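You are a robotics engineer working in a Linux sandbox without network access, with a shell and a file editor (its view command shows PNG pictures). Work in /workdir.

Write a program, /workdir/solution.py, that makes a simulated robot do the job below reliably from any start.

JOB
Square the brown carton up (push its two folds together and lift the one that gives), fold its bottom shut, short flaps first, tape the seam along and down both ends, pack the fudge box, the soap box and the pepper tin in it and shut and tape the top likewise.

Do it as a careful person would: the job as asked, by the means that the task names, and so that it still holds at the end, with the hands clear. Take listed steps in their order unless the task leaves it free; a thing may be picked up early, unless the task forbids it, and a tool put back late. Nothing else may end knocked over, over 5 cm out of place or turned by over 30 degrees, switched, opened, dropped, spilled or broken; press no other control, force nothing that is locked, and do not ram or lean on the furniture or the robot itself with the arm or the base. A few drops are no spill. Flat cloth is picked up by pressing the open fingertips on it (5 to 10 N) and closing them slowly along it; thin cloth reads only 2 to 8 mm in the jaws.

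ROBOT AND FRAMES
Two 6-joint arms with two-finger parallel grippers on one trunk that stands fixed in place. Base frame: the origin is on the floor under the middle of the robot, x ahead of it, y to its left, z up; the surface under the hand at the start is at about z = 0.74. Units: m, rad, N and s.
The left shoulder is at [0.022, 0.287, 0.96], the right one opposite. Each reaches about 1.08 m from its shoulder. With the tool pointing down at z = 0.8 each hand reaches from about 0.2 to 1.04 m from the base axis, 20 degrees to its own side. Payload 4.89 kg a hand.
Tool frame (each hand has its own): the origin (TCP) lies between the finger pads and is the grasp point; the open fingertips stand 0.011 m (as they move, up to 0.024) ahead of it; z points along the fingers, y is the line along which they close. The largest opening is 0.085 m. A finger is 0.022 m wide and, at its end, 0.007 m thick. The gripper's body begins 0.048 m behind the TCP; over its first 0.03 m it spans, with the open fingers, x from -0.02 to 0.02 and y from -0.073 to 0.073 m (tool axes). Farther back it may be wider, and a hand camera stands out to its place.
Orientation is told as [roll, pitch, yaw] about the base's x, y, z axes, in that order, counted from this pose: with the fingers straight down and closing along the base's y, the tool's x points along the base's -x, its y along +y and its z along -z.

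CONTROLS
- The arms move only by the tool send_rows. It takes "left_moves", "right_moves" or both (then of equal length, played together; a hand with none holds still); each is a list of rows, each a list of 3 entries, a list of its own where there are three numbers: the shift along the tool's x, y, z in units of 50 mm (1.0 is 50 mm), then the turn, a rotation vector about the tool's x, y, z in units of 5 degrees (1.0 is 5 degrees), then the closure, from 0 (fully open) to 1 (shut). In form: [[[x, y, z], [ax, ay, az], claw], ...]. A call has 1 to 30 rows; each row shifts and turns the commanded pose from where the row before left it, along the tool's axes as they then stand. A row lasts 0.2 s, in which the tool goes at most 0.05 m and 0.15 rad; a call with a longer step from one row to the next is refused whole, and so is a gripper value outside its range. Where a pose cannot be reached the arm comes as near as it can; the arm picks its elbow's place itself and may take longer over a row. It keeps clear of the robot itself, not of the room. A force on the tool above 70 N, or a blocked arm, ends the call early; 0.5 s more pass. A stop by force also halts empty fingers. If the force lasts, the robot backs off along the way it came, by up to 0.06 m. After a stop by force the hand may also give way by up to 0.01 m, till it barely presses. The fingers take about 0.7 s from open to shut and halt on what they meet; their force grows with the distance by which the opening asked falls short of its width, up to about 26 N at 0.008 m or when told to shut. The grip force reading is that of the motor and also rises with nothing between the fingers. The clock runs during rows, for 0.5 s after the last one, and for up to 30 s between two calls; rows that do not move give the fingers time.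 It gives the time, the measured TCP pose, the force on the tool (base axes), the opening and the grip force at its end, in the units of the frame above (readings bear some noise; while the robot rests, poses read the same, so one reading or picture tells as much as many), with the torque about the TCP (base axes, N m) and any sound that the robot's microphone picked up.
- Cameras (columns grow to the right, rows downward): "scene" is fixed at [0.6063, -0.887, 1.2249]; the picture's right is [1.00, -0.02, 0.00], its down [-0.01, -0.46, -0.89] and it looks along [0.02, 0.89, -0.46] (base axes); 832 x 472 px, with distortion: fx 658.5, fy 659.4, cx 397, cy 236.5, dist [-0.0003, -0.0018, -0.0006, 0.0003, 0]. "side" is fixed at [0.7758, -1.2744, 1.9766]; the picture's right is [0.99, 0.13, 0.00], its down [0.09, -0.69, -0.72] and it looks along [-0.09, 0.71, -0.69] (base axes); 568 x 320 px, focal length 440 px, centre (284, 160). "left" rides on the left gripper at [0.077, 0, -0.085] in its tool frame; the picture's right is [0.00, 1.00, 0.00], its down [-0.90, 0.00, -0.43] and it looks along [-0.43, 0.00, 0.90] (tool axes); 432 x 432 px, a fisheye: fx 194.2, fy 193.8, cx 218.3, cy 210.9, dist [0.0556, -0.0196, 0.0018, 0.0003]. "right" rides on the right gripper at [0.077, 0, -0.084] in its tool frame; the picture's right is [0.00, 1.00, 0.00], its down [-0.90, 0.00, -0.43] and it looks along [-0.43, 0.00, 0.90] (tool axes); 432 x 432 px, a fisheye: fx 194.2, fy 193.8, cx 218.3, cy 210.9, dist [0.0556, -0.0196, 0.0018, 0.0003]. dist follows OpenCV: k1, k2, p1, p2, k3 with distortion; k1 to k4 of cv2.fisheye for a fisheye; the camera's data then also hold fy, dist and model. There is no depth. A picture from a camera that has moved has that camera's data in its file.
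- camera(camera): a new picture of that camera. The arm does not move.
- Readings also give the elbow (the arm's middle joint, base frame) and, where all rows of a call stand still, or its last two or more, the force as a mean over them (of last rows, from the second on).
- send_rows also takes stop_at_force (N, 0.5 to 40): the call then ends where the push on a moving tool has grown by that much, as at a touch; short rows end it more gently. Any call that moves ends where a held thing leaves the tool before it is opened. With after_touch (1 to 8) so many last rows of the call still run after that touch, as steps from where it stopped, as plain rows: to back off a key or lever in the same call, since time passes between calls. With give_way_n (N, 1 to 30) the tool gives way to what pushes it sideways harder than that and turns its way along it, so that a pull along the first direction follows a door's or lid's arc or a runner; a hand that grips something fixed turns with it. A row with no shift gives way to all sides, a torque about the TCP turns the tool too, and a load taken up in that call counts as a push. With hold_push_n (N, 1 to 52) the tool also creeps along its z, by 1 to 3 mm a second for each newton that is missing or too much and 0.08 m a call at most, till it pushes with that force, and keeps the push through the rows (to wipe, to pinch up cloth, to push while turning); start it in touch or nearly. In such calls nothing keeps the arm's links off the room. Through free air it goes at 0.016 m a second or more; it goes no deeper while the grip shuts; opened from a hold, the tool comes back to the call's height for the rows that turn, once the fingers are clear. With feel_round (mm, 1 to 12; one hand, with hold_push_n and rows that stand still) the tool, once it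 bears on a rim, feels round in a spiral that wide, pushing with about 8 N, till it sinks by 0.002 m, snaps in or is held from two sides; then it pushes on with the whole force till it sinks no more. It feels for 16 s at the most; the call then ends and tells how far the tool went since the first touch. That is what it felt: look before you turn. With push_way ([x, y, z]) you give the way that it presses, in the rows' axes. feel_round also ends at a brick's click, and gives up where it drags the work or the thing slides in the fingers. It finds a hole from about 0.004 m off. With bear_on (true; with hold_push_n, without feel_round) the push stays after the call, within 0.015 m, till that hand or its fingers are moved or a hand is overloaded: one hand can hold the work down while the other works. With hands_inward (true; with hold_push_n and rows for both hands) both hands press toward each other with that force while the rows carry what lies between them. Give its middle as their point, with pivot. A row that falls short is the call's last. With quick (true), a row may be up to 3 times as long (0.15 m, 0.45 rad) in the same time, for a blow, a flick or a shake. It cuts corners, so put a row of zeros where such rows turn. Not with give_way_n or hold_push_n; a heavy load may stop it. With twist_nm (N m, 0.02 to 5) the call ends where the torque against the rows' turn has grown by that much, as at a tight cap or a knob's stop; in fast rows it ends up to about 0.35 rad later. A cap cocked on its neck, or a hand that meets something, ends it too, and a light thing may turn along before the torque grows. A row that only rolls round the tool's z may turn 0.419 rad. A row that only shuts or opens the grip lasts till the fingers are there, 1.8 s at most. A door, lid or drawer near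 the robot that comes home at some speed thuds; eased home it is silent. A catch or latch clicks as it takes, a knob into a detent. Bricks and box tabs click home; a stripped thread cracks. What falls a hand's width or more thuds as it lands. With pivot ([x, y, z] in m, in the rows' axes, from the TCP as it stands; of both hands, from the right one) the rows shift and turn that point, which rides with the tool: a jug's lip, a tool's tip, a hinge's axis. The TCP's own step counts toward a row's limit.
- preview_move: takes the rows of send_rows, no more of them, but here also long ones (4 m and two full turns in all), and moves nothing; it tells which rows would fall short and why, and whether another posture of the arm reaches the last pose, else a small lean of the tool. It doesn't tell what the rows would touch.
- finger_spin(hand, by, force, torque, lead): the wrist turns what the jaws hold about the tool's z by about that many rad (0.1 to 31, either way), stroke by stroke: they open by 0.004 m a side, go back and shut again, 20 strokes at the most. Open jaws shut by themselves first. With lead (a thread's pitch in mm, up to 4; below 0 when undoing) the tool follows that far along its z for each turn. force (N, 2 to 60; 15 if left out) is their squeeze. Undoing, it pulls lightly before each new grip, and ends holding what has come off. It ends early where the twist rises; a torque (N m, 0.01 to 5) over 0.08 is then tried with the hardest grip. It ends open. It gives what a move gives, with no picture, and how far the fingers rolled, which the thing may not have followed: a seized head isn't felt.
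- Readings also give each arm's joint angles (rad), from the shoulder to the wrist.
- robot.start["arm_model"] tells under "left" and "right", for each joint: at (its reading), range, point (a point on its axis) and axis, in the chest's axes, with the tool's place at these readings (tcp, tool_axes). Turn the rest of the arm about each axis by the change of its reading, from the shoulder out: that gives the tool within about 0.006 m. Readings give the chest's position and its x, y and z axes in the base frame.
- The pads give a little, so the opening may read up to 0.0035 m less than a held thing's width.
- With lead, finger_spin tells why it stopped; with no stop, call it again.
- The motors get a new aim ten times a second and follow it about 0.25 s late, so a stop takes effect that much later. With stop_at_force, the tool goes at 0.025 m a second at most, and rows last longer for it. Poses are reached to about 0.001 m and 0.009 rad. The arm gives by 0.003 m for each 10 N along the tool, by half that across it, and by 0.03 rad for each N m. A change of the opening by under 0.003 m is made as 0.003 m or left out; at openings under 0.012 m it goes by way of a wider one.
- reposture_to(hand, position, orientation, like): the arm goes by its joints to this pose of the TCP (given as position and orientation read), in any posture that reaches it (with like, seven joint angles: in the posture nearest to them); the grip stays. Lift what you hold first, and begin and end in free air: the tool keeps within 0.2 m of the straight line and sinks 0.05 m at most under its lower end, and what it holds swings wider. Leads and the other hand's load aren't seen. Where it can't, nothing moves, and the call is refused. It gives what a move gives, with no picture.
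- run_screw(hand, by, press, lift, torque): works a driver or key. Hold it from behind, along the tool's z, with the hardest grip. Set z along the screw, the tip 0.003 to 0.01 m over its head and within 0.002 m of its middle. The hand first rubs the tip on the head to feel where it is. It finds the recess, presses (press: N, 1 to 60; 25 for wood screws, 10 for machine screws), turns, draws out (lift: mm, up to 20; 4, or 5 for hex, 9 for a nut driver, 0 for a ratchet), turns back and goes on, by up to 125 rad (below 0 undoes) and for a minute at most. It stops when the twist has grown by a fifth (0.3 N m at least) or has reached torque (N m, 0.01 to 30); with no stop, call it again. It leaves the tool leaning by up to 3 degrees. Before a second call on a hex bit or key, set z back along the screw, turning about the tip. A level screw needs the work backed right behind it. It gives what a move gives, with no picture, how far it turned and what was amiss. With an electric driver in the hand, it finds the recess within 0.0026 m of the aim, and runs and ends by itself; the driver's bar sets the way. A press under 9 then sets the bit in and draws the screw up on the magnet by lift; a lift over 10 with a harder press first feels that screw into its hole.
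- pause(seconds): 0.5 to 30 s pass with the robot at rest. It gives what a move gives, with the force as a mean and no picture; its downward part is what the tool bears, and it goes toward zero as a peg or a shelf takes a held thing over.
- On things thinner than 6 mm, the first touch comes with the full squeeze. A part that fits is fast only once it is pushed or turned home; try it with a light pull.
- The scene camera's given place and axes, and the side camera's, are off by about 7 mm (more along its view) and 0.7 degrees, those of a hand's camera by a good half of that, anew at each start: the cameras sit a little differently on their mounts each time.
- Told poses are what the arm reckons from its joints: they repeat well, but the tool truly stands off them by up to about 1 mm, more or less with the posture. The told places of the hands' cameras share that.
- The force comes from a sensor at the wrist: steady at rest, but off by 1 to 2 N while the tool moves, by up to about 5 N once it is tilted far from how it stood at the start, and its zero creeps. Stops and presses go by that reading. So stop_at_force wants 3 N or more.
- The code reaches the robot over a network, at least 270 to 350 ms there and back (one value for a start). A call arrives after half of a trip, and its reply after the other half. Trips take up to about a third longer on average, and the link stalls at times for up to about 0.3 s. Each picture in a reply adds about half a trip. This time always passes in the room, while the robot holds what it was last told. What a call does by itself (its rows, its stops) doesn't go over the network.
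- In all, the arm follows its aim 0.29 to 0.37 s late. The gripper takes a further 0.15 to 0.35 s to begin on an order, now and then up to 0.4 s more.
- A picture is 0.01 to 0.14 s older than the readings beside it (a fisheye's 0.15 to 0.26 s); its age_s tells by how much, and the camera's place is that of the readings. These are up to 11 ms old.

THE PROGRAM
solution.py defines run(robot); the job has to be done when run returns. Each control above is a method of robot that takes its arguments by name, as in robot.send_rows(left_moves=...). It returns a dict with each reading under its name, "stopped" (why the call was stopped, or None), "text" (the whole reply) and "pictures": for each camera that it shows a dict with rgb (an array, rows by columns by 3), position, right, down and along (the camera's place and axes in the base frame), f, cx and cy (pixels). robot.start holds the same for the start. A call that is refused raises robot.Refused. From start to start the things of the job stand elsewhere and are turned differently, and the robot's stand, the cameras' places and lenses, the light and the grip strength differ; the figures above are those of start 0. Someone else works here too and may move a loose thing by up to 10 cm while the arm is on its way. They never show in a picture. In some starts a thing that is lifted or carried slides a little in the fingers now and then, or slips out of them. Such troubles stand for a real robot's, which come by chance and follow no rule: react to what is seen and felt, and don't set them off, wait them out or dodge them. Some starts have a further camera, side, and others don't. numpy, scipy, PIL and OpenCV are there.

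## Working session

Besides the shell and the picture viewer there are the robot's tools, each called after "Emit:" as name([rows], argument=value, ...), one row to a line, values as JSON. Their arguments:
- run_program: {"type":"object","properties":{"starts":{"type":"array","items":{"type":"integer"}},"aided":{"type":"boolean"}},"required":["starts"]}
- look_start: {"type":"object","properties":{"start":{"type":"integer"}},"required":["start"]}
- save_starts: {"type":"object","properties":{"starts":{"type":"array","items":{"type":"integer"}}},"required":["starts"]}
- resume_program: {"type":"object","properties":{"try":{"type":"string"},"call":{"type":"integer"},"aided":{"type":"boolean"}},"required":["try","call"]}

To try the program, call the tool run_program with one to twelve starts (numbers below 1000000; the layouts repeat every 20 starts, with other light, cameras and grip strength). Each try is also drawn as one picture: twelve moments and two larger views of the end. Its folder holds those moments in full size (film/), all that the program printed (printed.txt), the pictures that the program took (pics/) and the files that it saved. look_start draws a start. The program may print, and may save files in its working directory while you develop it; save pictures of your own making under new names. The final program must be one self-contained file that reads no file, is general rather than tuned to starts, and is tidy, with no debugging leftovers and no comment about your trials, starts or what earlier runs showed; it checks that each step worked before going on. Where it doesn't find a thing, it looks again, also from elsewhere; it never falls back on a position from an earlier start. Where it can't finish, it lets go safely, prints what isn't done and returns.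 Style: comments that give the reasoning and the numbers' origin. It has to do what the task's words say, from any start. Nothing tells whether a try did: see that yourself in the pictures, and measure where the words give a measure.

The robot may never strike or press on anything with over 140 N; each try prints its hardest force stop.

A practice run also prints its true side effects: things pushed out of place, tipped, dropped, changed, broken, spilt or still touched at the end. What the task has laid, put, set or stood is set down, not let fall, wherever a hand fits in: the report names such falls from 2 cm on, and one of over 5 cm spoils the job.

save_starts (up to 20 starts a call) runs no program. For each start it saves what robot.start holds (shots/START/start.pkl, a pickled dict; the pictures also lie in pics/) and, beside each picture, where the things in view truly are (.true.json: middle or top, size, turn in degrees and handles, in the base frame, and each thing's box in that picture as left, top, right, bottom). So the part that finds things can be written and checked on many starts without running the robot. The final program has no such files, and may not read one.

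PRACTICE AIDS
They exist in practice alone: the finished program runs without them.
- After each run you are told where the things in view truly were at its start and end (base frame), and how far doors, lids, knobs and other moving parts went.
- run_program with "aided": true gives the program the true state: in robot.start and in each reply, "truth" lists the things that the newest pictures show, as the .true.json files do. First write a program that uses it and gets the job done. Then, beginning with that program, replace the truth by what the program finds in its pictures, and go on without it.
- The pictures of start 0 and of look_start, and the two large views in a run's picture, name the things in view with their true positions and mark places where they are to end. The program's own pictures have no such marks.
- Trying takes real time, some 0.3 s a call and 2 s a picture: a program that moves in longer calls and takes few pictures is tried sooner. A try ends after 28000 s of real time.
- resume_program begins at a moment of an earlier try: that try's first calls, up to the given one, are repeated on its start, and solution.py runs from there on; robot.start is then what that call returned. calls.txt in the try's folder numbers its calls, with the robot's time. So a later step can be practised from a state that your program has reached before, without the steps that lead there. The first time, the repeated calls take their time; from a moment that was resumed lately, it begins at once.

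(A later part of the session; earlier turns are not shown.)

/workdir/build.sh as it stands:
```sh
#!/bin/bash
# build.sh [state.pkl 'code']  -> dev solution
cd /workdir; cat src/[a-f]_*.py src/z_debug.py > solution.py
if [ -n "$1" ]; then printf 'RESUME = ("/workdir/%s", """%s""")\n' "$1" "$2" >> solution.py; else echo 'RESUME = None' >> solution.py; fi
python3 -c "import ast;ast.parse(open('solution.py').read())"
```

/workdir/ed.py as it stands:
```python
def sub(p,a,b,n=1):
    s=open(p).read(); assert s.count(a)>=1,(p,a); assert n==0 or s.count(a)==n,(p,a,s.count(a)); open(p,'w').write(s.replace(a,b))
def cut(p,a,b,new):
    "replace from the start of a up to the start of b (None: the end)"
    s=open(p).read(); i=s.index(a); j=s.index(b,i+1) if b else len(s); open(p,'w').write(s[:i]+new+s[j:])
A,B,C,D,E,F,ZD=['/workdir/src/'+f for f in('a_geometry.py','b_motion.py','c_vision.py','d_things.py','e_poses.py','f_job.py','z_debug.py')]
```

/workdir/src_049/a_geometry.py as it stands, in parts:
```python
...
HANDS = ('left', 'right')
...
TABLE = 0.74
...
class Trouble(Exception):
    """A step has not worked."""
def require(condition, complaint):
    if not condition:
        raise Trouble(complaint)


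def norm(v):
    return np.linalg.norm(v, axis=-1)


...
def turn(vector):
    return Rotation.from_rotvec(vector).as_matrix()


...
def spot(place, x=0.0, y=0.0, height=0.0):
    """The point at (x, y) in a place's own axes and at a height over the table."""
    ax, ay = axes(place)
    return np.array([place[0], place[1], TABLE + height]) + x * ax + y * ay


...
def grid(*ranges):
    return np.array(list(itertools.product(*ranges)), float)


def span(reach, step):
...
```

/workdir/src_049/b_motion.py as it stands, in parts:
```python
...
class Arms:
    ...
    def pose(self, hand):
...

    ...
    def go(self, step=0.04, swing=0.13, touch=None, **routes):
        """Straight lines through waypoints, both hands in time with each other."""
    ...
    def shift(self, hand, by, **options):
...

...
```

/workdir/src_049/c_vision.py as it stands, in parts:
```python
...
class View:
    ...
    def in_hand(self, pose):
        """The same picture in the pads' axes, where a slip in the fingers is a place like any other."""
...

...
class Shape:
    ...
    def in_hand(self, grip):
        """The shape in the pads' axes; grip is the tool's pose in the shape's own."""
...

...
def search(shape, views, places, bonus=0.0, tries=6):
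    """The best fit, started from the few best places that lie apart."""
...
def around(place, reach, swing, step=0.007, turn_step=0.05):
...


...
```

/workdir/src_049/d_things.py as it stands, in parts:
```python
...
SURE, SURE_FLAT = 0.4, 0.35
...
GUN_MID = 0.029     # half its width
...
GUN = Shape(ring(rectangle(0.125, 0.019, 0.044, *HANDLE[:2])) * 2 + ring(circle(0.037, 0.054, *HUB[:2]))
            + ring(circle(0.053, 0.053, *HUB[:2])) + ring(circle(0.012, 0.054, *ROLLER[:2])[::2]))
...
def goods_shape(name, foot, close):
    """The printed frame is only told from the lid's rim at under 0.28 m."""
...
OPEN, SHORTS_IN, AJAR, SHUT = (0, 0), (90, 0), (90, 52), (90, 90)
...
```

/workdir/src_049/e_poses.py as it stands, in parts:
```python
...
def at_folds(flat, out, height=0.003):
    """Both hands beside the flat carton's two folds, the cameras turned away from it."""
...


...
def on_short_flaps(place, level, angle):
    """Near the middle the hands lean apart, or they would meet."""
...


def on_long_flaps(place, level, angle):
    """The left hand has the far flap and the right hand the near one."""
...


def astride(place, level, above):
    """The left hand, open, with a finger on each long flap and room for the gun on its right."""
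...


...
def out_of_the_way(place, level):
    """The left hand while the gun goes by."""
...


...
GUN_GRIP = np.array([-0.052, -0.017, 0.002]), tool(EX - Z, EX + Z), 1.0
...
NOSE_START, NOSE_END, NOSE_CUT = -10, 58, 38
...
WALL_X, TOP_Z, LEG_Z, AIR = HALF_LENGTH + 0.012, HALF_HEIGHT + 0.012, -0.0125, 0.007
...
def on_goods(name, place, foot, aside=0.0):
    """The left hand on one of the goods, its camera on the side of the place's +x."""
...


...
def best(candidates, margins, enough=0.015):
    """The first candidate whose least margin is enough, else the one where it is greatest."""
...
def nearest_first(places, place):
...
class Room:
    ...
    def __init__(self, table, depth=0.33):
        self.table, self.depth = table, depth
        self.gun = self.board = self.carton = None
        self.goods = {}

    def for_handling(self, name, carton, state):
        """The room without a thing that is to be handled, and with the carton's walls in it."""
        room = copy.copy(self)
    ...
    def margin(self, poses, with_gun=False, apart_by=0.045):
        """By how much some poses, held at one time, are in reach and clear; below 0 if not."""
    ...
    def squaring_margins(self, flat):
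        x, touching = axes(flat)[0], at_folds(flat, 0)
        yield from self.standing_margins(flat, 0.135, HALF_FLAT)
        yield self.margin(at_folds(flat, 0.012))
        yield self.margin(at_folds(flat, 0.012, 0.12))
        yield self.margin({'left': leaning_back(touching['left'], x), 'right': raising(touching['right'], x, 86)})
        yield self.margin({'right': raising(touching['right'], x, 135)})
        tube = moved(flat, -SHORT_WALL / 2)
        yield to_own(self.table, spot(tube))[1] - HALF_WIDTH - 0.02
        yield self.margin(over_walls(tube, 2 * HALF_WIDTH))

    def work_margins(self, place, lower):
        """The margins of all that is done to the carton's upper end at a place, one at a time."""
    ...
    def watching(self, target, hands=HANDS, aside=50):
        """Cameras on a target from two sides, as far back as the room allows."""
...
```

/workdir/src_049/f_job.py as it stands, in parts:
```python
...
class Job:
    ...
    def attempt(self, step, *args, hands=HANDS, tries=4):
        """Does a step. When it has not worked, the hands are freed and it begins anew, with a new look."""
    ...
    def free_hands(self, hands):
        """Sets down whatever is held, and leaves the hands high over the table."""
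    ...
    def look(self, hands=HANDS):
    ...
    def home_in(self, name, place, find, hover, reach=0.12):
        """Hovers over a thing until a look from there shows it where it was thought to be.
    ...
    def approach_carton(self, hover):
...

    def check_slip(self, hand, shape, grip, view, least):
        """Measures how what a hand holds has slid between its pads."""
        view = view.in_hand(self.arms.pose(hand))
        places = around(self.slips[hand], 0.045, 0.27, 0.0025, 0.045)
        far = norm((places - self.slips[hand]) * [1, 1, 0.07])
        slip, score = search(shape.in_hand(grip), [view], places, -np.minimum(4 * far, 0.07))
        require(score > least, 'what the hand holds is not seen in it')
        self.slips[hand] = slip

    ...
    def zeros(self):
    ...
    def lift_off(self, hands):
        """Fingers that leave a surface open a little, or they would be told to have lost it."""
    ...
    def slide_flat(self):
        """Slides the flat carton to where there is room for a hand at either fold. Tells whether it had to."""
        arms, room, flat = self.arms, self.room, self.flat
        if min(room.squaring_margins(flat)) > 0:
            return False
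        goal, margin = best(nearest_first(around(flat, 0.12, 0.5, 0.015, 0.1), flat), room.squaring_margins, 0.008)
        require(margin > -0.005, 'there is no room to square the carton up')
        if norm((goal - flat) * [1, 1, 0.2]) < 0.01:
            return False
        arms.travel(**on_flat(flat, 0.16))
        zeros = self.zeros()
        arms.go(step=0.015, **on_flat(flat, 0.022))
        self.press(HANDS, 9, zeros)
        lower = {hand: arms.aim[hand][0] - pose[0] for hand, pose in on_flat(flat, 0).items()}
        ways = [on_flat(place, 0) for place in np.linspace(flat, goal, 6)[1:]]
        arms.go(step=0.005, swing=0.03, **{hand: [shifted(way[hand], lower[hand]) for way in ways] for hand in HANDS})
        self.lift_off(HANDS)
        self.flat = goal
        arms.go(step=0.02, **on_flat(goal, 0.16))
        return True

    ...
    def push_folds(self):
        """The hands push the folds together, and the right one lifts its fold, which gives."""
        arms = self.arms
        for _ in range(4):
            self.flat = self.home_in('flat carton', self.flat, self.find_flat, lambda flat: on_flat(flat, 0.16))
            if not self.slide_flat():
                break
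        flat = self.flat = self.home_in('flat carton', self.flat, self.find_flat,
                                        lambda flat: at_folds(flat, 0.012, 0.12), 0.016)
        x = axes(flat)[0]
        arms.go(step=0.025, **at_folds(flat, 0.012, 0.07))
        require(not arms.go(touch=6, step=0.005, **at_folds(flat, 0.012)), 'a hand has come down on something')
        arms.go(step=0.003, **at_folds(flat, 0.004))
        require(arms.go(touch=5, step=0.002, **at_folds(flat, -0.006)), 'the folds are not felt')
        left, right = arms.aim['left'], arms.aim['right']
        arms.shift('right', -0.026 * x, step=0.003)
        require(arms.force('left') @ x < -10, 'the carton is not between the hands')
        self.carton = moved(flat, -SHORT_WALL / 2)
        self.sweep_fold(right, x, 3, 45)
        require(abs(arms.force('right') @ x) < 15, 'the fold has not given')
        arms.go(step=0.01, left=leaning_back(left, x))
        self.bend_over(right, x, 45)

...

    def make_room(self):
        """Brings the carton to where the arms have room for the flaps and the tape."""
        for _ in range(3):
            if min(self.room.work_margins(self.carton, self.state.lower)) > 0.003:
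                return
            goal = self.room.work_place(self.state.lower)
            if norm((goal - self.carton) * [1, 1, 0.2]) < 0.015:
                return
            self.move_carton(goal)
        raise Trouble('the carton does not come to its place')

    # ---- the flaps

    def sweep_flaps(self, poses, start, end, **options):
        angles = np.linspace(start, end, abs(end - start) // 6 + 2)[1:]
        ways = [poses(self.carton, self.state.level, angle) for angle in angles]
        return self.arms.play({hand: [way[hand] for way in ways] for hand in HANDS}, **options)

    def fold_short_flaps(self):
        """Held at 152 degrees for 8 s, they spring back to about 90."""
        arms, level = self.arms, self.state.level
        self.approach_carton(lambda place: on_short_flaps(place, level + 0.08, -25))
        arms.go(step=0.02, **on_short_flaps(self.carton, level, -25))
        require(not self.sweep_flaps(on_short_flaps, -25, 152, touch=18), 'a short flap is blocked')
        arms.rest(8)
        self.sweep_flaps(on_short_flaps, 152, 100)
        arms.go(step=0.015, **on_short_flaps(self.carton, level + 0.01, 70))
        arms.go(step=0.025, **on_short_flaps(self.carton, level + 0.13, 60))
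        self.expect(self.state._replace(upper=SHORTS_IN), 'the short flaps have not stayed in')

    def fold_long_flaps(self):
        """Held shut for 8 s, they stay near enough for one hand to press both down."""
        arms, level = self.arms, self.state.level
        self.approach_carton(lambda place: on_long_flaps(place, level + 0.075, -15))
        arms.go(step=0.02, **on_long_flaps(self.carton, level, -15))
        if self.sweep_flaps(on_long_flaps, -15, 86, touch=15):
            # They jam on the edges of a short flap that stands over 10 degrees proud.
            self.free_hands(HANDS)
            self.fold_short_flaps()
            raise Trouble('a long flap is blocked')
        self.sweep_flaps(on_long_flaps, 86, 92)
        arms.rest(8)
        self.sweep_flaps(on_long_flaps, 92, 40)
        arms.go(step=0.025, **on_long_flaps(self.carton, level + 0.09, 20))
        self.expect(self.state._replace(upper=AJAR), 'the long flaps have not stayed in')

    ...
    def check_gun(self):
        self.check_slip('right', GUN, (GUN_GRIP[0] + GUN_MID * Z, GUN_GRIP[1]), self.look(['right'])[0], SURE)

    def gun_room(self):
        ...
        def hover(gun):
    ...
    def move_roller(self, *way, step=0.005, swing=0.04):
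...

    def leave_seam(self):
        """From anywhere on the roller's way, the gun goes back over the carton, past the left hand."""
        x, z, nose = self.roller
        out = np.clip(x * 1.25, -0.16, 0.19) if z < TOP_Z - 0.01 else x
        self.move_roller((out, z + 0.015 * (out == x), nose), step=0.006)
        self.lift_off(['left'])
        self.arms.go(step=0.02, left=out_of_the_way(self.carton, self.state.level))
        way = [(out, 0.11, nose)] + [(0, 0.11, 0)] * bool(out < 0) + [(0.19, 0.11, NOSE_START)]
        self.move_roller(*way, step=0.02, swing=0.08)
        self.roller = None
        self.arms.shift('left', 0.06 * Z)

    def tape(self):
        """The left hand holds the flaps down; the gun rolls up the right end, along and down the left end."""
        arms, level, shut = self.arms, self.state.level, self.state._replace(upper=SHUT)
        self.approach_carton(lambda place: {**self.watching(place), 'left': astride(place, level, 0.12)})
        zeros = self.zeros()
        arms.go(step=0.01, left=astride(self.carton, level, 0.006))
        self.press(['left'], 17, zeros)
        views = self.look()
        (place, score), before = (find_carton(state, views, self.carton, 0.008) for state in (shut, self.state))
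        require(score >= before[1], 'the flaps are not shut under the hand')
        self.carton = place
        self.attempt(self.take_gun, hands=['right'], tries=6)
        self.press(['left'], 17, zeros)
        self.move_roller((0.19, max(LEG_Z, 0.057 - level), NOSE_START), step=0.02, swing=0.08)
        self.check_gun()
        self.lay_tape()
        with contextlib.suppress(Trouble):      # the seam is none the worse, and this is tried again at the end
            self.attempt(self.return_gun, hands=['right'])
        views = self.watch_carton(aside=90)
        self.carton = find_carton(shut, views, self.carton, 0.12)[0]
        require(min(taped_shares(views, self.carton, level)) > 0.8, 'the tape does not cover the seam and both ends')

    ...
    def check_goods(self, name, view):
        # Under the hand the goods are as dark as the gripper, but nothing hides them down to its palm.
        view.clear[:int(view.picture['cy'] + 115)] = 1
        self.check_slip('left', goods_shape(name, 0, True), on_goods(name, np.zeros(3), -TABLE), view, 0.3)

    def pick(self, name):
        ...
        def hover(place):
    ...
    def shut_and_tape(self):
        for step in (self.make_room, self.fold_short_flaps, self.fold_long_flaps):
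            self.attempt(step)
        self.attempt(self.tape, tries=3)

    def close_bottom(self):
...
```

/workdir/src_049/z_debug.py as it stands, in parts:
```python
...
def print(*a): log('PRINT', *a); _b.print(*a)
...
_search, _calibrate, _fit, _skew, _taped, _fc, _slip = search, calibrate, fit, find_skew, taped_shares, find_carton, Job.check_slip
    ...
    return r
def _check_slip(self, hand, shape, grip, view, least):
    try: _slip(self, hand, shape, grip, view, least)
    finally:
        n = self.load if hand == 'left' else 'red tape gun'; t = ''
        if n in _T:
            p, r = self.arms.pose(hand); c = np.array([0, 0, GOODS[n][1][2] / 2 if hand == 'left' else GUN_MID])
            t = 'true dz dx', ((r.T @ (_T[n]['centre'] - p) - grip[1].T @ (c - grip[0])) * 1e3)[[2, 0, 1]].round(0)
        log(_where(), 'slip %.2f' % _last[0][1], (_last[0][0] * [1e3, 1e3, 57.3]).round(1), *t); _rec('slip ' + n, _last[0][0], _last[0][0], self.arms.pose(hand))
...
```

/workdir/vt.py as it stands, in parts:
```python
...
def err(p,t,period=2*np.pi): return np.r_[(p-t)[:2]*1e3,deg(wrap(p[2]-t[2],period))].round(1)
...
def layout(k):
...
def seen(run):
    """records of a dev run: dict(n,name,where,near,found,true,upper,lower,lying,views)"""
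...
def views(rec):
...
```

```bash
cd /workdir; cat > e2.py <<'EOF'
from ed import *
# slips: the gun may slide the whole length of its handle
sub(F,'''    def check_slip(self, hand, shape, grip, view, least):
        """Measures how what a hand holds has slid between its pads."""
        view = view.in_hand(self.arms.pose(hand))
        places = around(self.slips[hand], 0.045, 0.27, 0.0025, 0.045)
        far = norm((places - self.slips[hand]) * [1, 1, 0.07])
        slip, score = search(shape.in_hand(grip), [view], places, -np.minimum(4 * far, 0.07))
''','''    def check_slip(self, hand, shape, grip, view, least, slips):
        """Measures how what a hand holds has slid between its pads; of some possible slips, the small ones are likelier."""
        view = view.in_hand(self.arms.pose(hand))
        far = norm((slips - self.slips[hand]) * [1, 1, 0.07])
        slip, score = search(shape.in_hand(grip), [view], slips, -np.minimum(4 * far, 0.07))
''')
sub(F,'''"""Measures how what a hand holds has slid between its pads; of some possible slips, the small ones are likelier."""''',
 '''"""Measures how what a hand holds has slid between its pads. Of the possible slips, small ones are likelier."""''')
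sub(F,'''        self.check_slip('right', GUN, (GUN_GRIP[0] + GUN_MID * Z, GUN_GRIP[1]), self.look(['right'])[0], SURE)
''','''        """It can slide as far as its handle's end, 0.1 m along the line that halves the tool's z and x."""
        own = grid(np.arange(-0.03, 0.1, 0.0025), span(0.035, 0.0025), self.slips['right'][2] + span(0.27, 0.045))
        self.check_slip('right', GUN, (GUN_GRIP[0] + GUN_MID * Z, GUN_GRIP[1]), self.look(['right'])[0], SURE,
                        own @ turn(np.pi / 4 * Z).T)
        require(norm(self.slips['right'][:2]) < 0.05, 'the tape gun has slid too far')
''')
sub(F,'''        self.check_slip('left', goods_shape(name, 0, True), on_goods(name, np.zeros(3), -TABLE), view, 0.3)
''','''        self.check_slip('left', goods_shape(name, 0, True), on_goods(name, np.zeros(3), -TABLE), view, 0.3,
                        around(self.slips['left'], 0.045, 0.27, 0.0025, 0.045))
''')
sub(ZD,'''def _check_slip(self, hand, shape, grip, view, least):
    try: _slip(self, hand, shape, grip, view, least)''','''def _check_slip(self, hand, *a):
    grip = a[1]
    try: _slip(self, hand, *a)''')
# leaving the seam
sub(F,'''        way = [(out, 0.11, nose)] + [(0, 0.11, 0)] * bool(out < 0) + [(0.19, 0.11, NOSE_START)]
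        self.move_roller(*way, step=0.02, swing=0.08)
''','''        over = [(out, 0.11, nose)] + [(0, 0.11, 0)] * bool(out < 0) + [(0.19, 0.11, NOSE_START)]
        self.move_roller(*over if out < 0.17 else [(0.19, z, nose)], step=0.02, swing=0.08)
''')
# room for the work
sub(F,'''    def make_room(self):
        """Brings the carton to where the arms have room for the flaps and the tape."""
        for _ in range(3):
            if min(self.room.work_margins(self.carton, self.state.lower)) > 0.003:
''','''    def make_room(self, least=0.003):
        """Brings the carton to where the arms have room for the flaps and the tape."""
        for _ in range(3):
            if min(self.room.work_margins(self.carton, self.state.lower)) > least:
''')
sub(F,'''        raise Trouble('the carton does not come to its place')
''','''        raise Trouble('the carton does not come to its place')

    def approach_for_work(self, hover):
        """Where the carton turns out to have been pushed too far, the next try first brings it back."""
        def checked(place):
            self.carton = place
            require(min(self.room.work_margins(place, self.state.lower)) > -0.012, 'the carton has left its place')
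            return hover(place)

        self.make_room(-0.004)
        self.approach_carton(checked)
''')
sub(F,"self.approach_carton(lambda place: on_short_flaps(","self.approach_for_work(lambda place: on_short_flaps(")
sub(F,"self.approach_carton(lambda place: on_long_flaps(","self.approach_for_work(lambda place: on_long_flaps(")
sub(F,"self.approach_carton(lambda place: {**self.watching(place), 'left': astride(","self.approach_for_work(lambda place: {**self.watching(place), 'left': astride(")
sub(F,'''        for step in (self.make_room, self.fold_short_flaps, self.fold_long_flaps):
            self.attempt(step)
        self.attempt(self.tape, tries=3)
''','''        for step in (self.make_room, self.fold_short_flaps, self.fold_long_flaps, self.tape):
            self.attempt(step, tries=5)
''')
# a wider berth at the folds
sub(E,'''        yield self.margin(at_folds(flat, 0.012))
''','''        yield self.margin(at_folds(flat, 0.012)) - self.berth
''')
sub(E,'''        self.goods = {}

    def for_handling''','''        self.goods = {}
        self.berth = 0.008      # extra room for the hands at the folds; the tape gun lies close by

    def for_handling''')
sub(F,'''        require(not arms.go(touch=6, step=0.005, **at_folds(flat, 0.012)), 'a hand has come down on something')
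''','''        if arms.go(touch=6, step=0.005, **at_folds(flat, 0.012)):
            self.free_hands(HANDS)
            room.berth += 0.008
            room.gun = self.home_in('tape gun', room.gun, self.find_gun, lambda gun: room.watching(spot(gun), ['right']))
            raise Trouble('a hand has come down on something')
''')
sub(F,'''        """The hands push the folds together, and the right one lifts its fold, which gives."""
        arms = self.arms
''','''        """The hands push the folds together, and the right one lifts its fold, which gives."""
        arms, room = self.arms, self.room
''')
EOF
python3 e2.py; python3 chk.py | grep -v "unused local\|undefined top"; cat > t46.py <<'EOF'
from vt import *
for k in range(20):
    r,l=layout(k); f=l['flat']; out=[]
    for b in (0,0.008,0.016,0.024):
        r.berth=b
        m=min(r.squaring_margins(f))
        if m>0: out.append('stay %.3f'%m); continue
        goal,mm=best(nearest_first(around(f,0.12,0.5,0.015,0.1),f),r.squaring_margins,0.008)
        out.append('%s %.3f'%(err(goal,f),mm))
    print(k,*out,sep=' | ')
EOF
time python3 t46.py; grep -n "PADS" src/*.py | head -3; grep -n "def turn" -A4 src/a_geometry.py
```

```text
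unused run
src/f_job.py 255 122             room.gun = self.home_in('tape gun', room.gun, self.find_gun, lambda gun: room.watching(spot(gun), ['right']))
0 | [-45.  -15.  -11.5] 0.012 | [-60.  -60.  -28.6] 0.008 | [-75.  -60.  -22.9] 0.004 | [-75.  -60.  -28.6] 0.003
1 | stay 0.004 | [-15.   0.   0.] 0.008 | [-15.   15.   -5.7] 0.014 | [-30.    0.   -5.7] 0.014
2 | stay 0.003 | [-15.   0.   0.] 0.009 | [-15.   15.   -5.7] 0.013 | [-30.    0.   -5.7] 0.010
3 | [  0.    0.  -28.6] 0.010 | [  0.    0.  -28.6] 0.010 | [  0.    0.  -28.6] 0.010 | [  0.    0.  -28.6] 0.010
4 | [ 30.   30.  -22.9] 0.009 | [ 30.   15.  -28.6] 0.008 | [ 45.   30.  -28.6] 0.005 | [ 45.   30.  -28.6] -0.003
5 | [  0.  -45.  -17.2] 0.004 | [  0.  -30.  -22.9] 0.004 | [ 15.  -15.  -28.6] 0.004 | [ 15.  -15.  -28.6] 0.000
6 | [ 0. 45.  0.] 0.008 | [-15.   30.  -11.5] 0.012 | [-15.   30.  -11.5] 0.010 | [-30.   30.  -17.2] 0.004
7 | stay 0.014 | stay 0.009 | stay 0.001 | [-15.  -15.   -5.7] 0.013
8 | [-45.   0.   0.] 0.012 | [-45.   15.   -5.7] 0.013 | [-45.   15.   -5.7] 0.009 | [-60.    0.   -5.7] 0.009
9 | [-30.    0.  -17.2] 0.016 | [-45.  -15.  -17.2] 0.012 | [-30.  -15.  -22.9] 0.007 | [-45.  -30.  -22.9] 0.006
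10 | stay 0.015 | stay 0.007 | [ 0.   0.  -5.7] 0.014 | [-15.  -30.   -5.7] 0.011
11 | [-60.  -60.  -28.6] 0.003 | [-60.  -45.  -28.6] 0.001 | [-60.  -45.  -28.6] -0.005 | [-75.  -60.  -28.6] -0.010
12 | stay 0.005 | [ 15.  -15.  -17.2] 0.013 | [ 15.  -15.  -17.2] 0.013 | [ 15.  -15.  -17.2] 0.013
13 | stay 0.015 | stay 0.007 | [ 0.   0.  -5.7] 0.009 | [-15.  -30.  -11.5] 0.014
14 | [-15.    0.  -11.5] 0.013 | [-15.    0.  -11.5] 0.013 | [-15.    0.  -11.5] 0.011 | [-15.    0.  -28.6] 0.007
15 | [-75.  -60.  -11.5] 0.008 | [-75.  -60.  -11.5] 0.008 | [-75.  -60.  -11.5] 0.001 | [-75.  -60.  -28.6] -0.005
16 | stay 0.004 | stay 0.004 | stay 0.004 | [  0. -15.   0.] 0.008
17 | [-45.  -45.  -28.6] 0.007 | [-45.  -45.  -28.6] 0.007 | [-45.  -45.  -28.6] 0.007 | [-45.  -45.  -28.6] 0.007
18 | stay 0.004 | [  0.  -15.   -5.7] 0.009 | [-15.  -30.   -5.7] 0.013 | [  0.  -15.  -17.2] 0.008
19 | [-15.   30.  -17.2] 0.011 | [-30.   15.  -17.2] 0.010 | [-30.   15.  -17.2] 0.008 | [-45.    0.  -17.2] 0.007
src/c_vision.py:7:PADS = np.array([Z, EX, EY])    # from the tool's axes to ones in which the finger pads lie level
src/c_vision.py:40:        view.eye = PADS @ pose[1].T @ (self.eye - pose[0]) + TABLE * Z
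src/c_vision.py:41:        view.axes = self.axes @ pose[1] @ PADS.T
51:def turn(vector):
52-    return Rotation.from_rotvec(vector).as_matrix()
53-
54-
55-def rotvec(matrix):
real	0m56.701s
user	0m55.364s
sys	0m0.038s
```

```bash
cd /workdir; cat > e2.py <<'EOF'
from ed import *
sub(E,'''        yield self.margin(at_folds(flat, 0.012)) - self.berth
''','''        yield 2 * (self.margin(at_folds(flat, 0.012)) - self.berth)     # beyond the berth, little more is needed
''')
sub(E,"self.berth = 0.008      # extra room for the hands at the folds; the tape gun lies close by","self.berth = 0.007      # extra room for the hands at the folds, for the tape gun lies close by")
sub(F,'''            room.berth += 0.008
            room.gun = self.home_in('tape gun', room.gun, self.find_gun, lambda gun: room.watching(spot(gun), ['right']))
''','''            room.berth += 0.006
            room.gun = self.home_in('tape gun', room.gun, self.find_gun,
                                    lambda gun: room.watching(spot(gun), ['right']))
''')
sub(F,"require(margin > -0.005, 'there is no room to square the carton up')","require(margin > -0.015, 'there is no room to square the carton up')")
EOF
python3 e2.py; sed -i 's/(0,0.008,0.016,0.024)/(0.007,0.013,0.019)/' t46.py; python3 t46.py; cat > t47.py <<'EOF'
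from vt import *
exec(open('src/f_job.py').read().split('def run(')[0])
import glob
class A:
    def pose(s,h): return s.p
j=Job.__new__(Job); j.arms=A()
for run in ['049_start204','049_start203','049_start201','049_start208','049_start211']:
  for x in [x for x in seen(run) if x['name']=='slip red tape gun']:
    j.arms.p=x['extra']; j.slips={'right':np.zeros(3)}; V=views(x); j.look=lambda h: V[-1:]
    t=time.time()
    try: j.check_gun(); m=''
    except Trouble as e: m=e
    if m or norm((j.slips['right']-x['found'])*[1,1,.1])>.002: print(run,x['n'],x['found']*1e3,j.slips['right']*1e3,m,'%.1f'%(time.time()-t))
EOF
python3 t47.py
```

```text
0 | [-45.  -15.  -11.5] 0.010 | [-60.  -60.  -28.6] 0.008 | [-75.  -60.  -22.9] 0.004
1 | [-15.   0.   0.] 0.017 | [-15.  15.   0.] 0.014 | [-15.   15.   -5.7] 0.019
2 | [-15.   0.   0.] 0.013 | [-15.  15.   0.] 0.010 | [-15.   15.   -5.7] 0.013
3 | [  0.    0.  -28.6] 0.010 | [  0.    0.  -28.6] 0.010 | [  0.    0.  -28.6] 0.010
4 | [ 30.   15.  -28.6] 0.019 | [ 45.   30.  -28.6] 0.015 | [ 45.   30.  -28.6] 0.003
5 | [  0.  -45.  -17.2] 0.004 | [  0.  -30.  -22.9] 0.004 | [ 15.  -15.  -28.6] 0.004
6 | [ 0.  45.  -5.7] 0.014 | [-15.   30.  -11.5] 0.012 | [-15.   30.  -11.5] 0.012
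7 | stay 0.014 | stay 0.009 | [-15.   0.   0.] 0.013
8 | [-45.   0.   0.] 0.011 | [-45.   15.   -5.7] 0.013 | [-45.   15.   -5.7] 0.012
9 | [-30.    0.  -17.2] 0.016 | [-45.  -15.  -17.2] 0.012 | [-30.  -15.  -22.9] 0.007
10 | stay 0.016 | stay 0.004 | [ 0.   0.  -5.7] 0.021
11 | [-60.  -45.  -28.6] 0.001 | [-60.  -45.  -28.6] -0.004 | [-75.  -60.  -28.6] -0.010
12 | [  0.  -15.    5.7] 0.009 | [ 15.  -15.  -17.2] 0.013 | [ 15.  -15.  -17.2] 0.013
13 | stay 0.017 | stay 0.005 | [ 0.   0.  -5.7] 0.013
14 | [-15.    0.  -11.5] 0.013 | [-15.    0.  -11.5] 0.013 | [-15.    0.  -11.5] 0.013
15 | [-75.  -60.  -11.5] 0.008 | [-75.  -60.  -11.5] 0.008 | [-90.  -75.  -17.2] -0.003
16 | stay 0.004 | stay 0.004 | stay 0.004
17 | [-45.  -45.  -28.6] 0.007 | [-45.  -45.  -28.6] 0.007 | [-45.  -45.  -28.6] 0.007
18 | [ 0.   0.  -5.7] 0.011 | [  0.  -15.   -5.7] 0.008 | [-15.  -30.   -5.7] 0.019
19 | [-15.   30.  -17.2] 0.009 | [-30.   15.  -17.2] 0.010 | [-30.   15.  -17.2] 0.010
049_start204 133 [ 2.169 -0.957 10.078] [ 0. -0. -0.]  0.5
049_start204 136 [24.439 46.624 -0.459] [61.11  60.628 -5.605] the tape gun has slid too far 0.5
049_start204 144 [ 20.348  46.712 -13.911] [62.054 61.655 -8.83 ] the tape gun has slid too far 0.5
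049_start204 276 [-20.214 -39.374 -81.474] [0. 0. 0.] what the hand holds is not seen in it 0.5
049_start203 140 [-0.501 -0.508 -0.524] [-1.091 -2.139 11.234]  0.4
049_start203 157 [-0.807 -0.574 -0.755] [-0.918 -2.284 14.082]  0.5
049_start203 209 [ 0.644 -1.706 15.559] [-0. -0.  0.]  0.5
049_start203 414 [0.428 1.923 6.758] [ 0.885  0.332 19.314]  0.5
049_start201 382 [ 1.743 -2.29  22.516] [ 0. -0. -0.]  0.5
049_start201 385 [-0.113 -1.586 15.018] [-0.  0.  0.]  0.7
049_start201 388 [ 0.797 -1.861 17.76 ] [-0. -0. -0.]  0.8
049_start208 154 [  9.72   -6.634 -94.891] [ 11.435  -9.172 -65.887]  1.0
049_start208 474 [-0.022 -2.152 14.876] [-0. -0. -0.]  1.1
049_start208 528 [ 2.789 -2.321 31.273] [-0. -0.  0.]  1.0
049_start211 187 [ 7.076 -2.578 53.385] [ 9.234 -3.457 74.937]  0.5
```

```bash
cd /workdir; python3 chk.py | grep -v "unused local\|undefined top"; ./build.sh runs/049_start204/state_136.pkl '
with contextlib.suppress(Trouble): self.check_gun()
self.free_hands(HANDS); self.attempt(self.tape)'; tail -3 solution.py | cut -c1-200
```

```text
unused run
RESUME = ("/workdir/runs/049_start204/state_136.pkl", """
with contextlib.suppress(Trouble): self.check_gun()
self.free_hands(HANDS); self.attempt(self.tape)""")
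```

Emit:
resume_program(try="049_start204", call=136, aided=true)

```text
start 204: the program ran to its end; ended at 634 s after 170 calls; force stops 0; side effects: none; picture: runs/050_start204/film.png
truly, at the start (base frame, m): brown carton middle [0.644, -0.081, 0.742], turned -17.0 degrees; fudge box middle [0.402, 0.008, 0.767], turned -36.0 degrees; brown carton inside top [0.631, -0.124, 0.828], turned -17.0 degrees; soap box middle [0.468, 0.097, 0.766], turned -36.0 degrees; pepper tin middle [0.533, 0.185, 0.768], turned -36.0 degrees; open gear bag middle [0.654, 0.35, 0.794]; brown carton left top flap middle [0.635, 0.015, 0.749], turned to 0.0 degrees (shut 90.0, open 0.0); narrow board middle [0.468, 0.097, 0.744], turned -36.0 degrees; brown carton front top flap middle [0.67, 0.009, 0.742], turned to 0.0 degrees (shut 90.0, open 0.0); carton leaflet middle [0.92, 0.171, 0.873], turned -47.0 degrees; brown carton left wall middle [0.61, -0.071, 0.749], turned to 2.0 degrees (shut 90.0, open 0.0); brown carton left bottom flap middle [0.584, -0.158, 0.749], turned to 0.0 degrees (shut 90.0, open 0.0); brown carton front bottom flap middle [0.617, -0.171, 0.742], turned to 0.0 degrees (shut 90.0, open 0.0); brown carton back top flap middle [0.833, -0.04, 0.752], turned to 0.0 degrees (shut 90.0, open 0.0); brown carton back bottom flap middle [0.78, -0.22, 0.752], turned to 0.0 degrees (shut 90.0, open 0.0); brown carton right bottom flap middle [0.815, -0.226, 0.745], turned to -0.0 degrees (shut 90.0, open 0.0)
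truly, at the end (base frame, m): brown carton middle [0.583, -0.22, 0.876], turned -29.0 degrees; fudge box middle [0.402, 0.008, 0.767], turned -36.0 degrees; brown carton inside top [0.624, -0.144, 0.921], turned -29.0 degrees; soap box middle [0.468, 0.097, 0.766], turned -36.0 degrees; pepper tin middle [0.533, 0.185, 0.768], turned -36.0 degrees; brown carton left bottom flap middle [0.556, -0.107, 0.921], turned to 92.8 degrees (shut 90.0, open 0.0); brown carton right bottom flap middle [0.695, -0.182, 0.922], turned to 91.4 degrees (shut 90.0, open 0.0); brown carton front bottom flap middle [0.604, -0.182, 0.927], turned to 90.3 degrees (shut 90.0, open 0.0); brown carton back bottom flap middle [0.647, -0.106, 0.927], turned to 90.3 degrees (shut 90.0, open 0.0); brown carton left wall middle [0.518, -0.086, 0.876], turned to 89.3 degrees (shut 90.0, open 0.0); brown carton right wall middle [0.732, -0.203, 0.876], turned to 89.3 degrees (shut 90.0, open 0.0); brown carton back wall middle [0.668, -0.068, 0.876], turned to 90.7 degrees (shut 90.0, open 0.0); brown carton left top flap middle [0.518, -0.086, 0.787], turned to 0.0 degrees (shut 90.0, open 0.0); brown carton right top flap middle [0.732, -0.203, 0.787], turned to -0.0 degrees (shut 90.0, open 0.0); brown carton front top flap middle [0.583, -0.22, 0.783], turned to 0.4 degrees (shut 90.0, open 0.0); brown carton back top flap middle [0.667, -0.069, 0.783], turned to 1.1 degrees (shut 90.0, open 0.0)
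truly, parts that move: brown carton left top flap turns from 90 (shut) to 0 (open) degrees: 0 at the start, 0 to 0 on the way, 0 at the end; brown carton front top flap turns from 90 (shut) to 0 (open) degrees: 0 at the start, 0 to 1 on the way, 0.4 at the end; brown carton left wall turns from 90 (shut) to 0 (open) degrees: 2 at the start, 2 to 132.8 on the way, 89.3 at the end; brown carton left bottom flap turns from 90 (shut) to 0 (open) degrees: 0 at the start, 0 to 154 on the way, 92.8 at the end; brown carton front bottom flap turns from 90 (shut) to 0 (open) degrees: 0 at the start, 0 to 90.4 on the way, 90.3 at the end; brown carton back top flap turns from 90 (shut) to 0 (open) degrees: 0 at the start, -0.2 to 1.6 on the way, 1.1 at the end; brown carton back bottom flap turns from 90 (shut) to 0 (open) degrees: 0 at the start, 0 to 90.3 on the way, 90.3 at the end; brown carton right bottom flap turns from 90 (shut) to 0 (open) degrees: -0 at the start, -0 to 146.7 on the way, 91.4 at the end
tape, try 1: the carton has left its place
DONE
```

```bash
cd /workdir; grep -v "   roll" runs/050_start204/log.txt | cut -c1-170 | head -50
```

```text
 304 138 check_gun slip 0.56 [60.4 61.  -0.4] true dz dx [61. 62.  0.]
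 304 138 >> put_gun_back
 319 145 check_gun<put_gun_back<free_hands slip 0.54 [61.2 61.5 -0.6] true dz dx [62. 62.  0.]
 332 149   ! put_gun_back<free_hands ['touch']
 350 155 >> tape
 355 159 find_carton<approach_for_work<tape carton 0.15 moved [4 19 -0.3] err [46 -51 29.9] Bbf50 Bw92 fbf53 lbf93 lw88 rw88
 359 163 find_carton<approach_for_work<tape carton 0.36 moved [-7 94 -24.3] err [-1 8 6.0] Bbf50 Bw92 fbf53 lbf93 lw88 rw88
 364 167 find_carton<approach_for_work<tape carton 0.15 moved [-23 6 -5.0] err [30 -76 25.2] Bbf50 Bw92 fbf53 lbf93 lw88 rw88
 369 171 find_carton<approach_for_work<tape carton 0.66 moved [-10 86 -30.3] err [0 -0 -0.1] Bbf50 Bw92 fbf53 lbf93 lw88 rw88
 369 171 PRINT tape, try 1: the carton has left its place
 380 174 >> tape
 380 174 >> move_carton
 386 178 find_carton<carry<move_carton<make_room< carton 0.46 moved [-1 0 0.5] err [-1 -0 0.4] Bbf50 Bw92 fbf53 lbf93 lw88 rw88
 401 185   ! release_carton<carry<move_carton<make_ro ['touch']
 413 191 expect<move_carton<make_room<approach_fo carton 0.62 moved [0 0 0.3] err [0 1 -0.2] Bbf50 fbf53 lbf93
 418 195 find_carton<approach_for_work<tape carton 0.63 moved [1 0 0.0] err [1 1 -0.2] Bbf50 fbf53 lbf93
 432 205 tape carton 0.48 (old)
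 432 205 tape carton 0.35 moved [4 -2 1.5] err [5 -1 1.3] lbf93
 432 205 >> take_gun
 442 208 spy_gun<take_gun<tape gun 0.67 True  moved [-0 -0 -0.2] err [1 -2 0.0]
 450 213 take_gun<tape gun 0.67 True  moved [-2 -0 0.3] err [-1 -2 0.3]
 465 219 check_gun<take_gun<tape slip 0.63 [ 2.5 -0.8 -2.1] true dz dx [ 3. -2. -1.]
 470 222 check_gun<tape slip 0.62 [ 0.9  0.1 -2.7] true dz dx [ 3. -2. -0.]
 475 225 check_gun<land<lay_tape<tape slip 0.65 [ 1.9 -0.9 -2.1] true dz dx [ 3. -2. -1.]
 497 239 check_gun<land<lay_tape<tape slip 0.66 [ 1.7 -1.6 -1.8] true dz dx [ 3. -2. -0.]
 562 272 check_gun<land<lay_tape<tape slip 0.50 [ 7.1 -2.9 -0.3] true dz dx [ 3. -2. -1.]
 577 282   ! move_roller<roll<lay_tape<tape ['heard: snap']
 579 282 >> put_gun_back
 598 291 check_gun<put_gun_back<spy_gun<return_gu slip 0.62 [ 2.4 -0.7 -1.7] true dz dx [ 3. -2.  0.]
 611 295   ! put_gun_back<spy_gun<return_gun<tape ['touch']
 622 301 spy_gun<return_gun<tape gun 0.65 True  moved [-1 -1 -0.1] err [0 -2 -0.0]
 633 306 tape carton 0.58 moved [1 -2 0.7] err [1 1 -0.7] lbf93
 633 306 taped [1. 1. 1.]
 633 306 DONE
```

View /workdir/runs/050_start204/film.png

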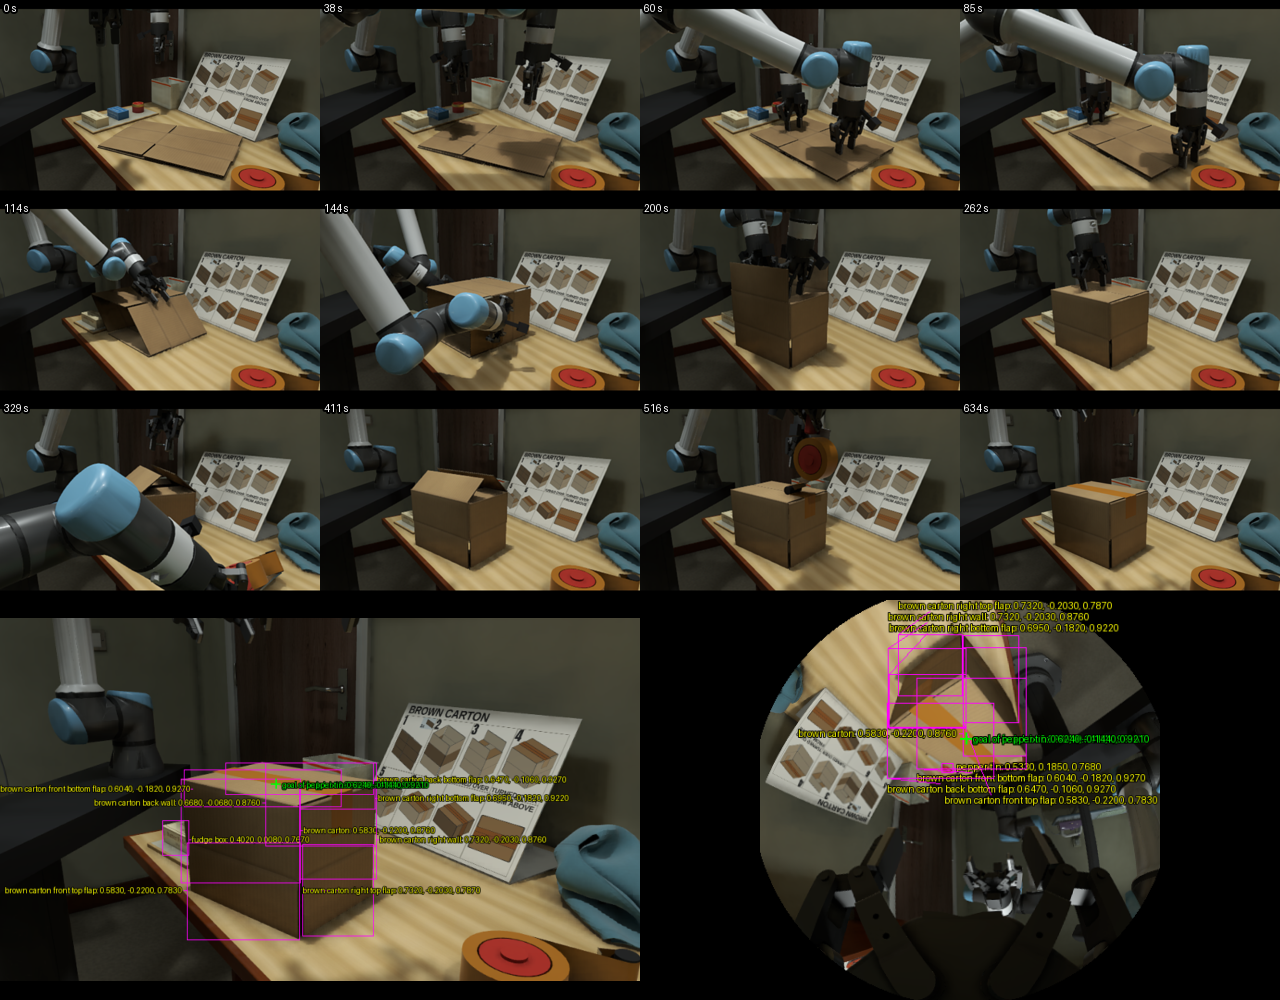

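```bash
cd /workdir; cat > e2.py <<'EOF'
from ed import *
cut(F,'    def leave_seam(self):','    def tape(self):','''    def leave_seam(self):
        """From anywhere on the roller's way, the gun goes back to the right of the carton."""
        x, z, nose = self.roller
        out = np.clip(x * 1.25, -0.16, 0.19) if z < TOP_Z - 0.01 else x
        self.move_roller((out, z + 0.015 * (out == x), nose), step=0.006)
        taped = self.state.upper == SHUT        # loose flaps would spring up and catch the left hand
        if taped:
            self.lift_off(['left'])
            self.arms.go(step=0.02, left=out_of_the_way(self.carton, self.state.level))
        over = [(out, 0.11, nose)] + [(0, 0.11, 0)] * bool(out < 0) + [(0.19, 0.11, NOSE_START)]
        self.move_roller(*over if out < 0.17 else [(0.19, z, nose)], step=0.02, swing=0.08)
        self.roller = None
        if taped:
            self.arms.shift('left', 0.06 * Z)

''')
EOF
cat ed.py; python3 e2.py; grep -n "def leave_seam" -A22 src/f_job.py; python3 chk.py | grep -v "unused local\|undefined top"; ./build.sh; python3 t42.py 2>&1 | tail -5; timeout 500 python3 -u mock.py 1 2 12 18 2>&1 | tail -12
```

```text
def sub(p,a,b,n=1):
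    s=open(p).read(); assert s.count(a)>=1,(p,a); assert n==0 or s.count(a)==n,(p,a,s.count(a)); open(p,'w').write(s.replace(a,b))
def cut(p,a,b,new):
    "replace from the start of a up to the start of b (None: the end)"
    s=open(p).read(); i=s.index(a); j=s.index(b,i+1) if b else len(s); open(p,'w').write(s[:i]+new+s[j:])
A,B,C,D,E,F,ZD=['/workdir/src/'+f for f in('a_geometry.py','b_motion.py','c_vision.py','d_things.py','e_poses.py','f_job.py','z_debug.py')]
646:    def leave_seam(self):
647-        """From anywhere on the roller's way, the gun goes back to the right of the carton."""
648-        x, z, nose = self.roller
649-        out = np.clip(x * 1.25, -0.16, 0.19) if z < TOP_Z - 0.01 else x
650-        self.move_roller((out, z + 0.015 * (out == x), nose), step=0.006)
651-        taped = self.state.upper == SHUT        # loose flaps would spring up and catch the left hand
652-        if taped:
653-            self.lift_off(['left'])
654-            self.arms.go(step=0.02, left=out_of_the_way(self.carton, self.state.level))
655-        over = [(out, 0.11, nose)] + [(0, 0.11, 0)] * bool(out < 0) + [(0.19, 0.11, NOSE_START)]
656-        self.move_roller(*over if out < 0.17 else [(0.19, z, nose)], step=0.02, swing=0.08)
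657-        self.roller = None
658-        if taped:
659-            self.arms.shift('left', 0.06 * Z)
660-
661-    def tape(self):
662-        """The left hand holds the flaps down; the gun rolls up the right end, along and down the left end."""
663-        arms, level, shut = self.arms, self.state.level, self.state._replace(upper=SHUT)
664-        self.approach_for_work(lambda place: {**self.watching(place), 'left': astride(place, level, 0.12)})
665-        zeros = self.zeros()
666-        arms.go(step=0.01, left=astride(self.carton, level, 0.006))
667-        self.press(['left'], 17, zeros)
668-        views = self.look()
unused run
(array([ 0.706, -0.233, -0.932]), np.True_) (array([ 0.925, -0.445,  0.987]), np.True_)
(array([ 0.713, -0.238, -0.901]), np.False_) (array([0.474, 0.1  , 2.469]), np.True_) (array([ 0.707, -0.248, -0.787]), -68, np.float64(0.24706547136570792)) (array([ 0.925, -0.445,  0.988]), (0, 0), np.True_) [np.float64(0.3448275862068966), np.float64(0.0)]
trouble what the hand holds is not seen in it
trouble the carton is not found
 1 870s carries 4 cpu 10
 2 871s carries 4 cpu 8
 12 870s carries 4 cpu 8
 18 867s carries 4 cpu 8
      left fixed ball 24 -0
```

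```bash
cd /workdir; rm -rf src_051; cp -r src src_051; ./build.sh; tail -2 solution.py | cut -c1-100
```

```text
        log('FAILED', repr(e), '' if isinstance(e, Trouble) else _tb.format_exc()[-900:]); _b.print(
RESUME = None
```

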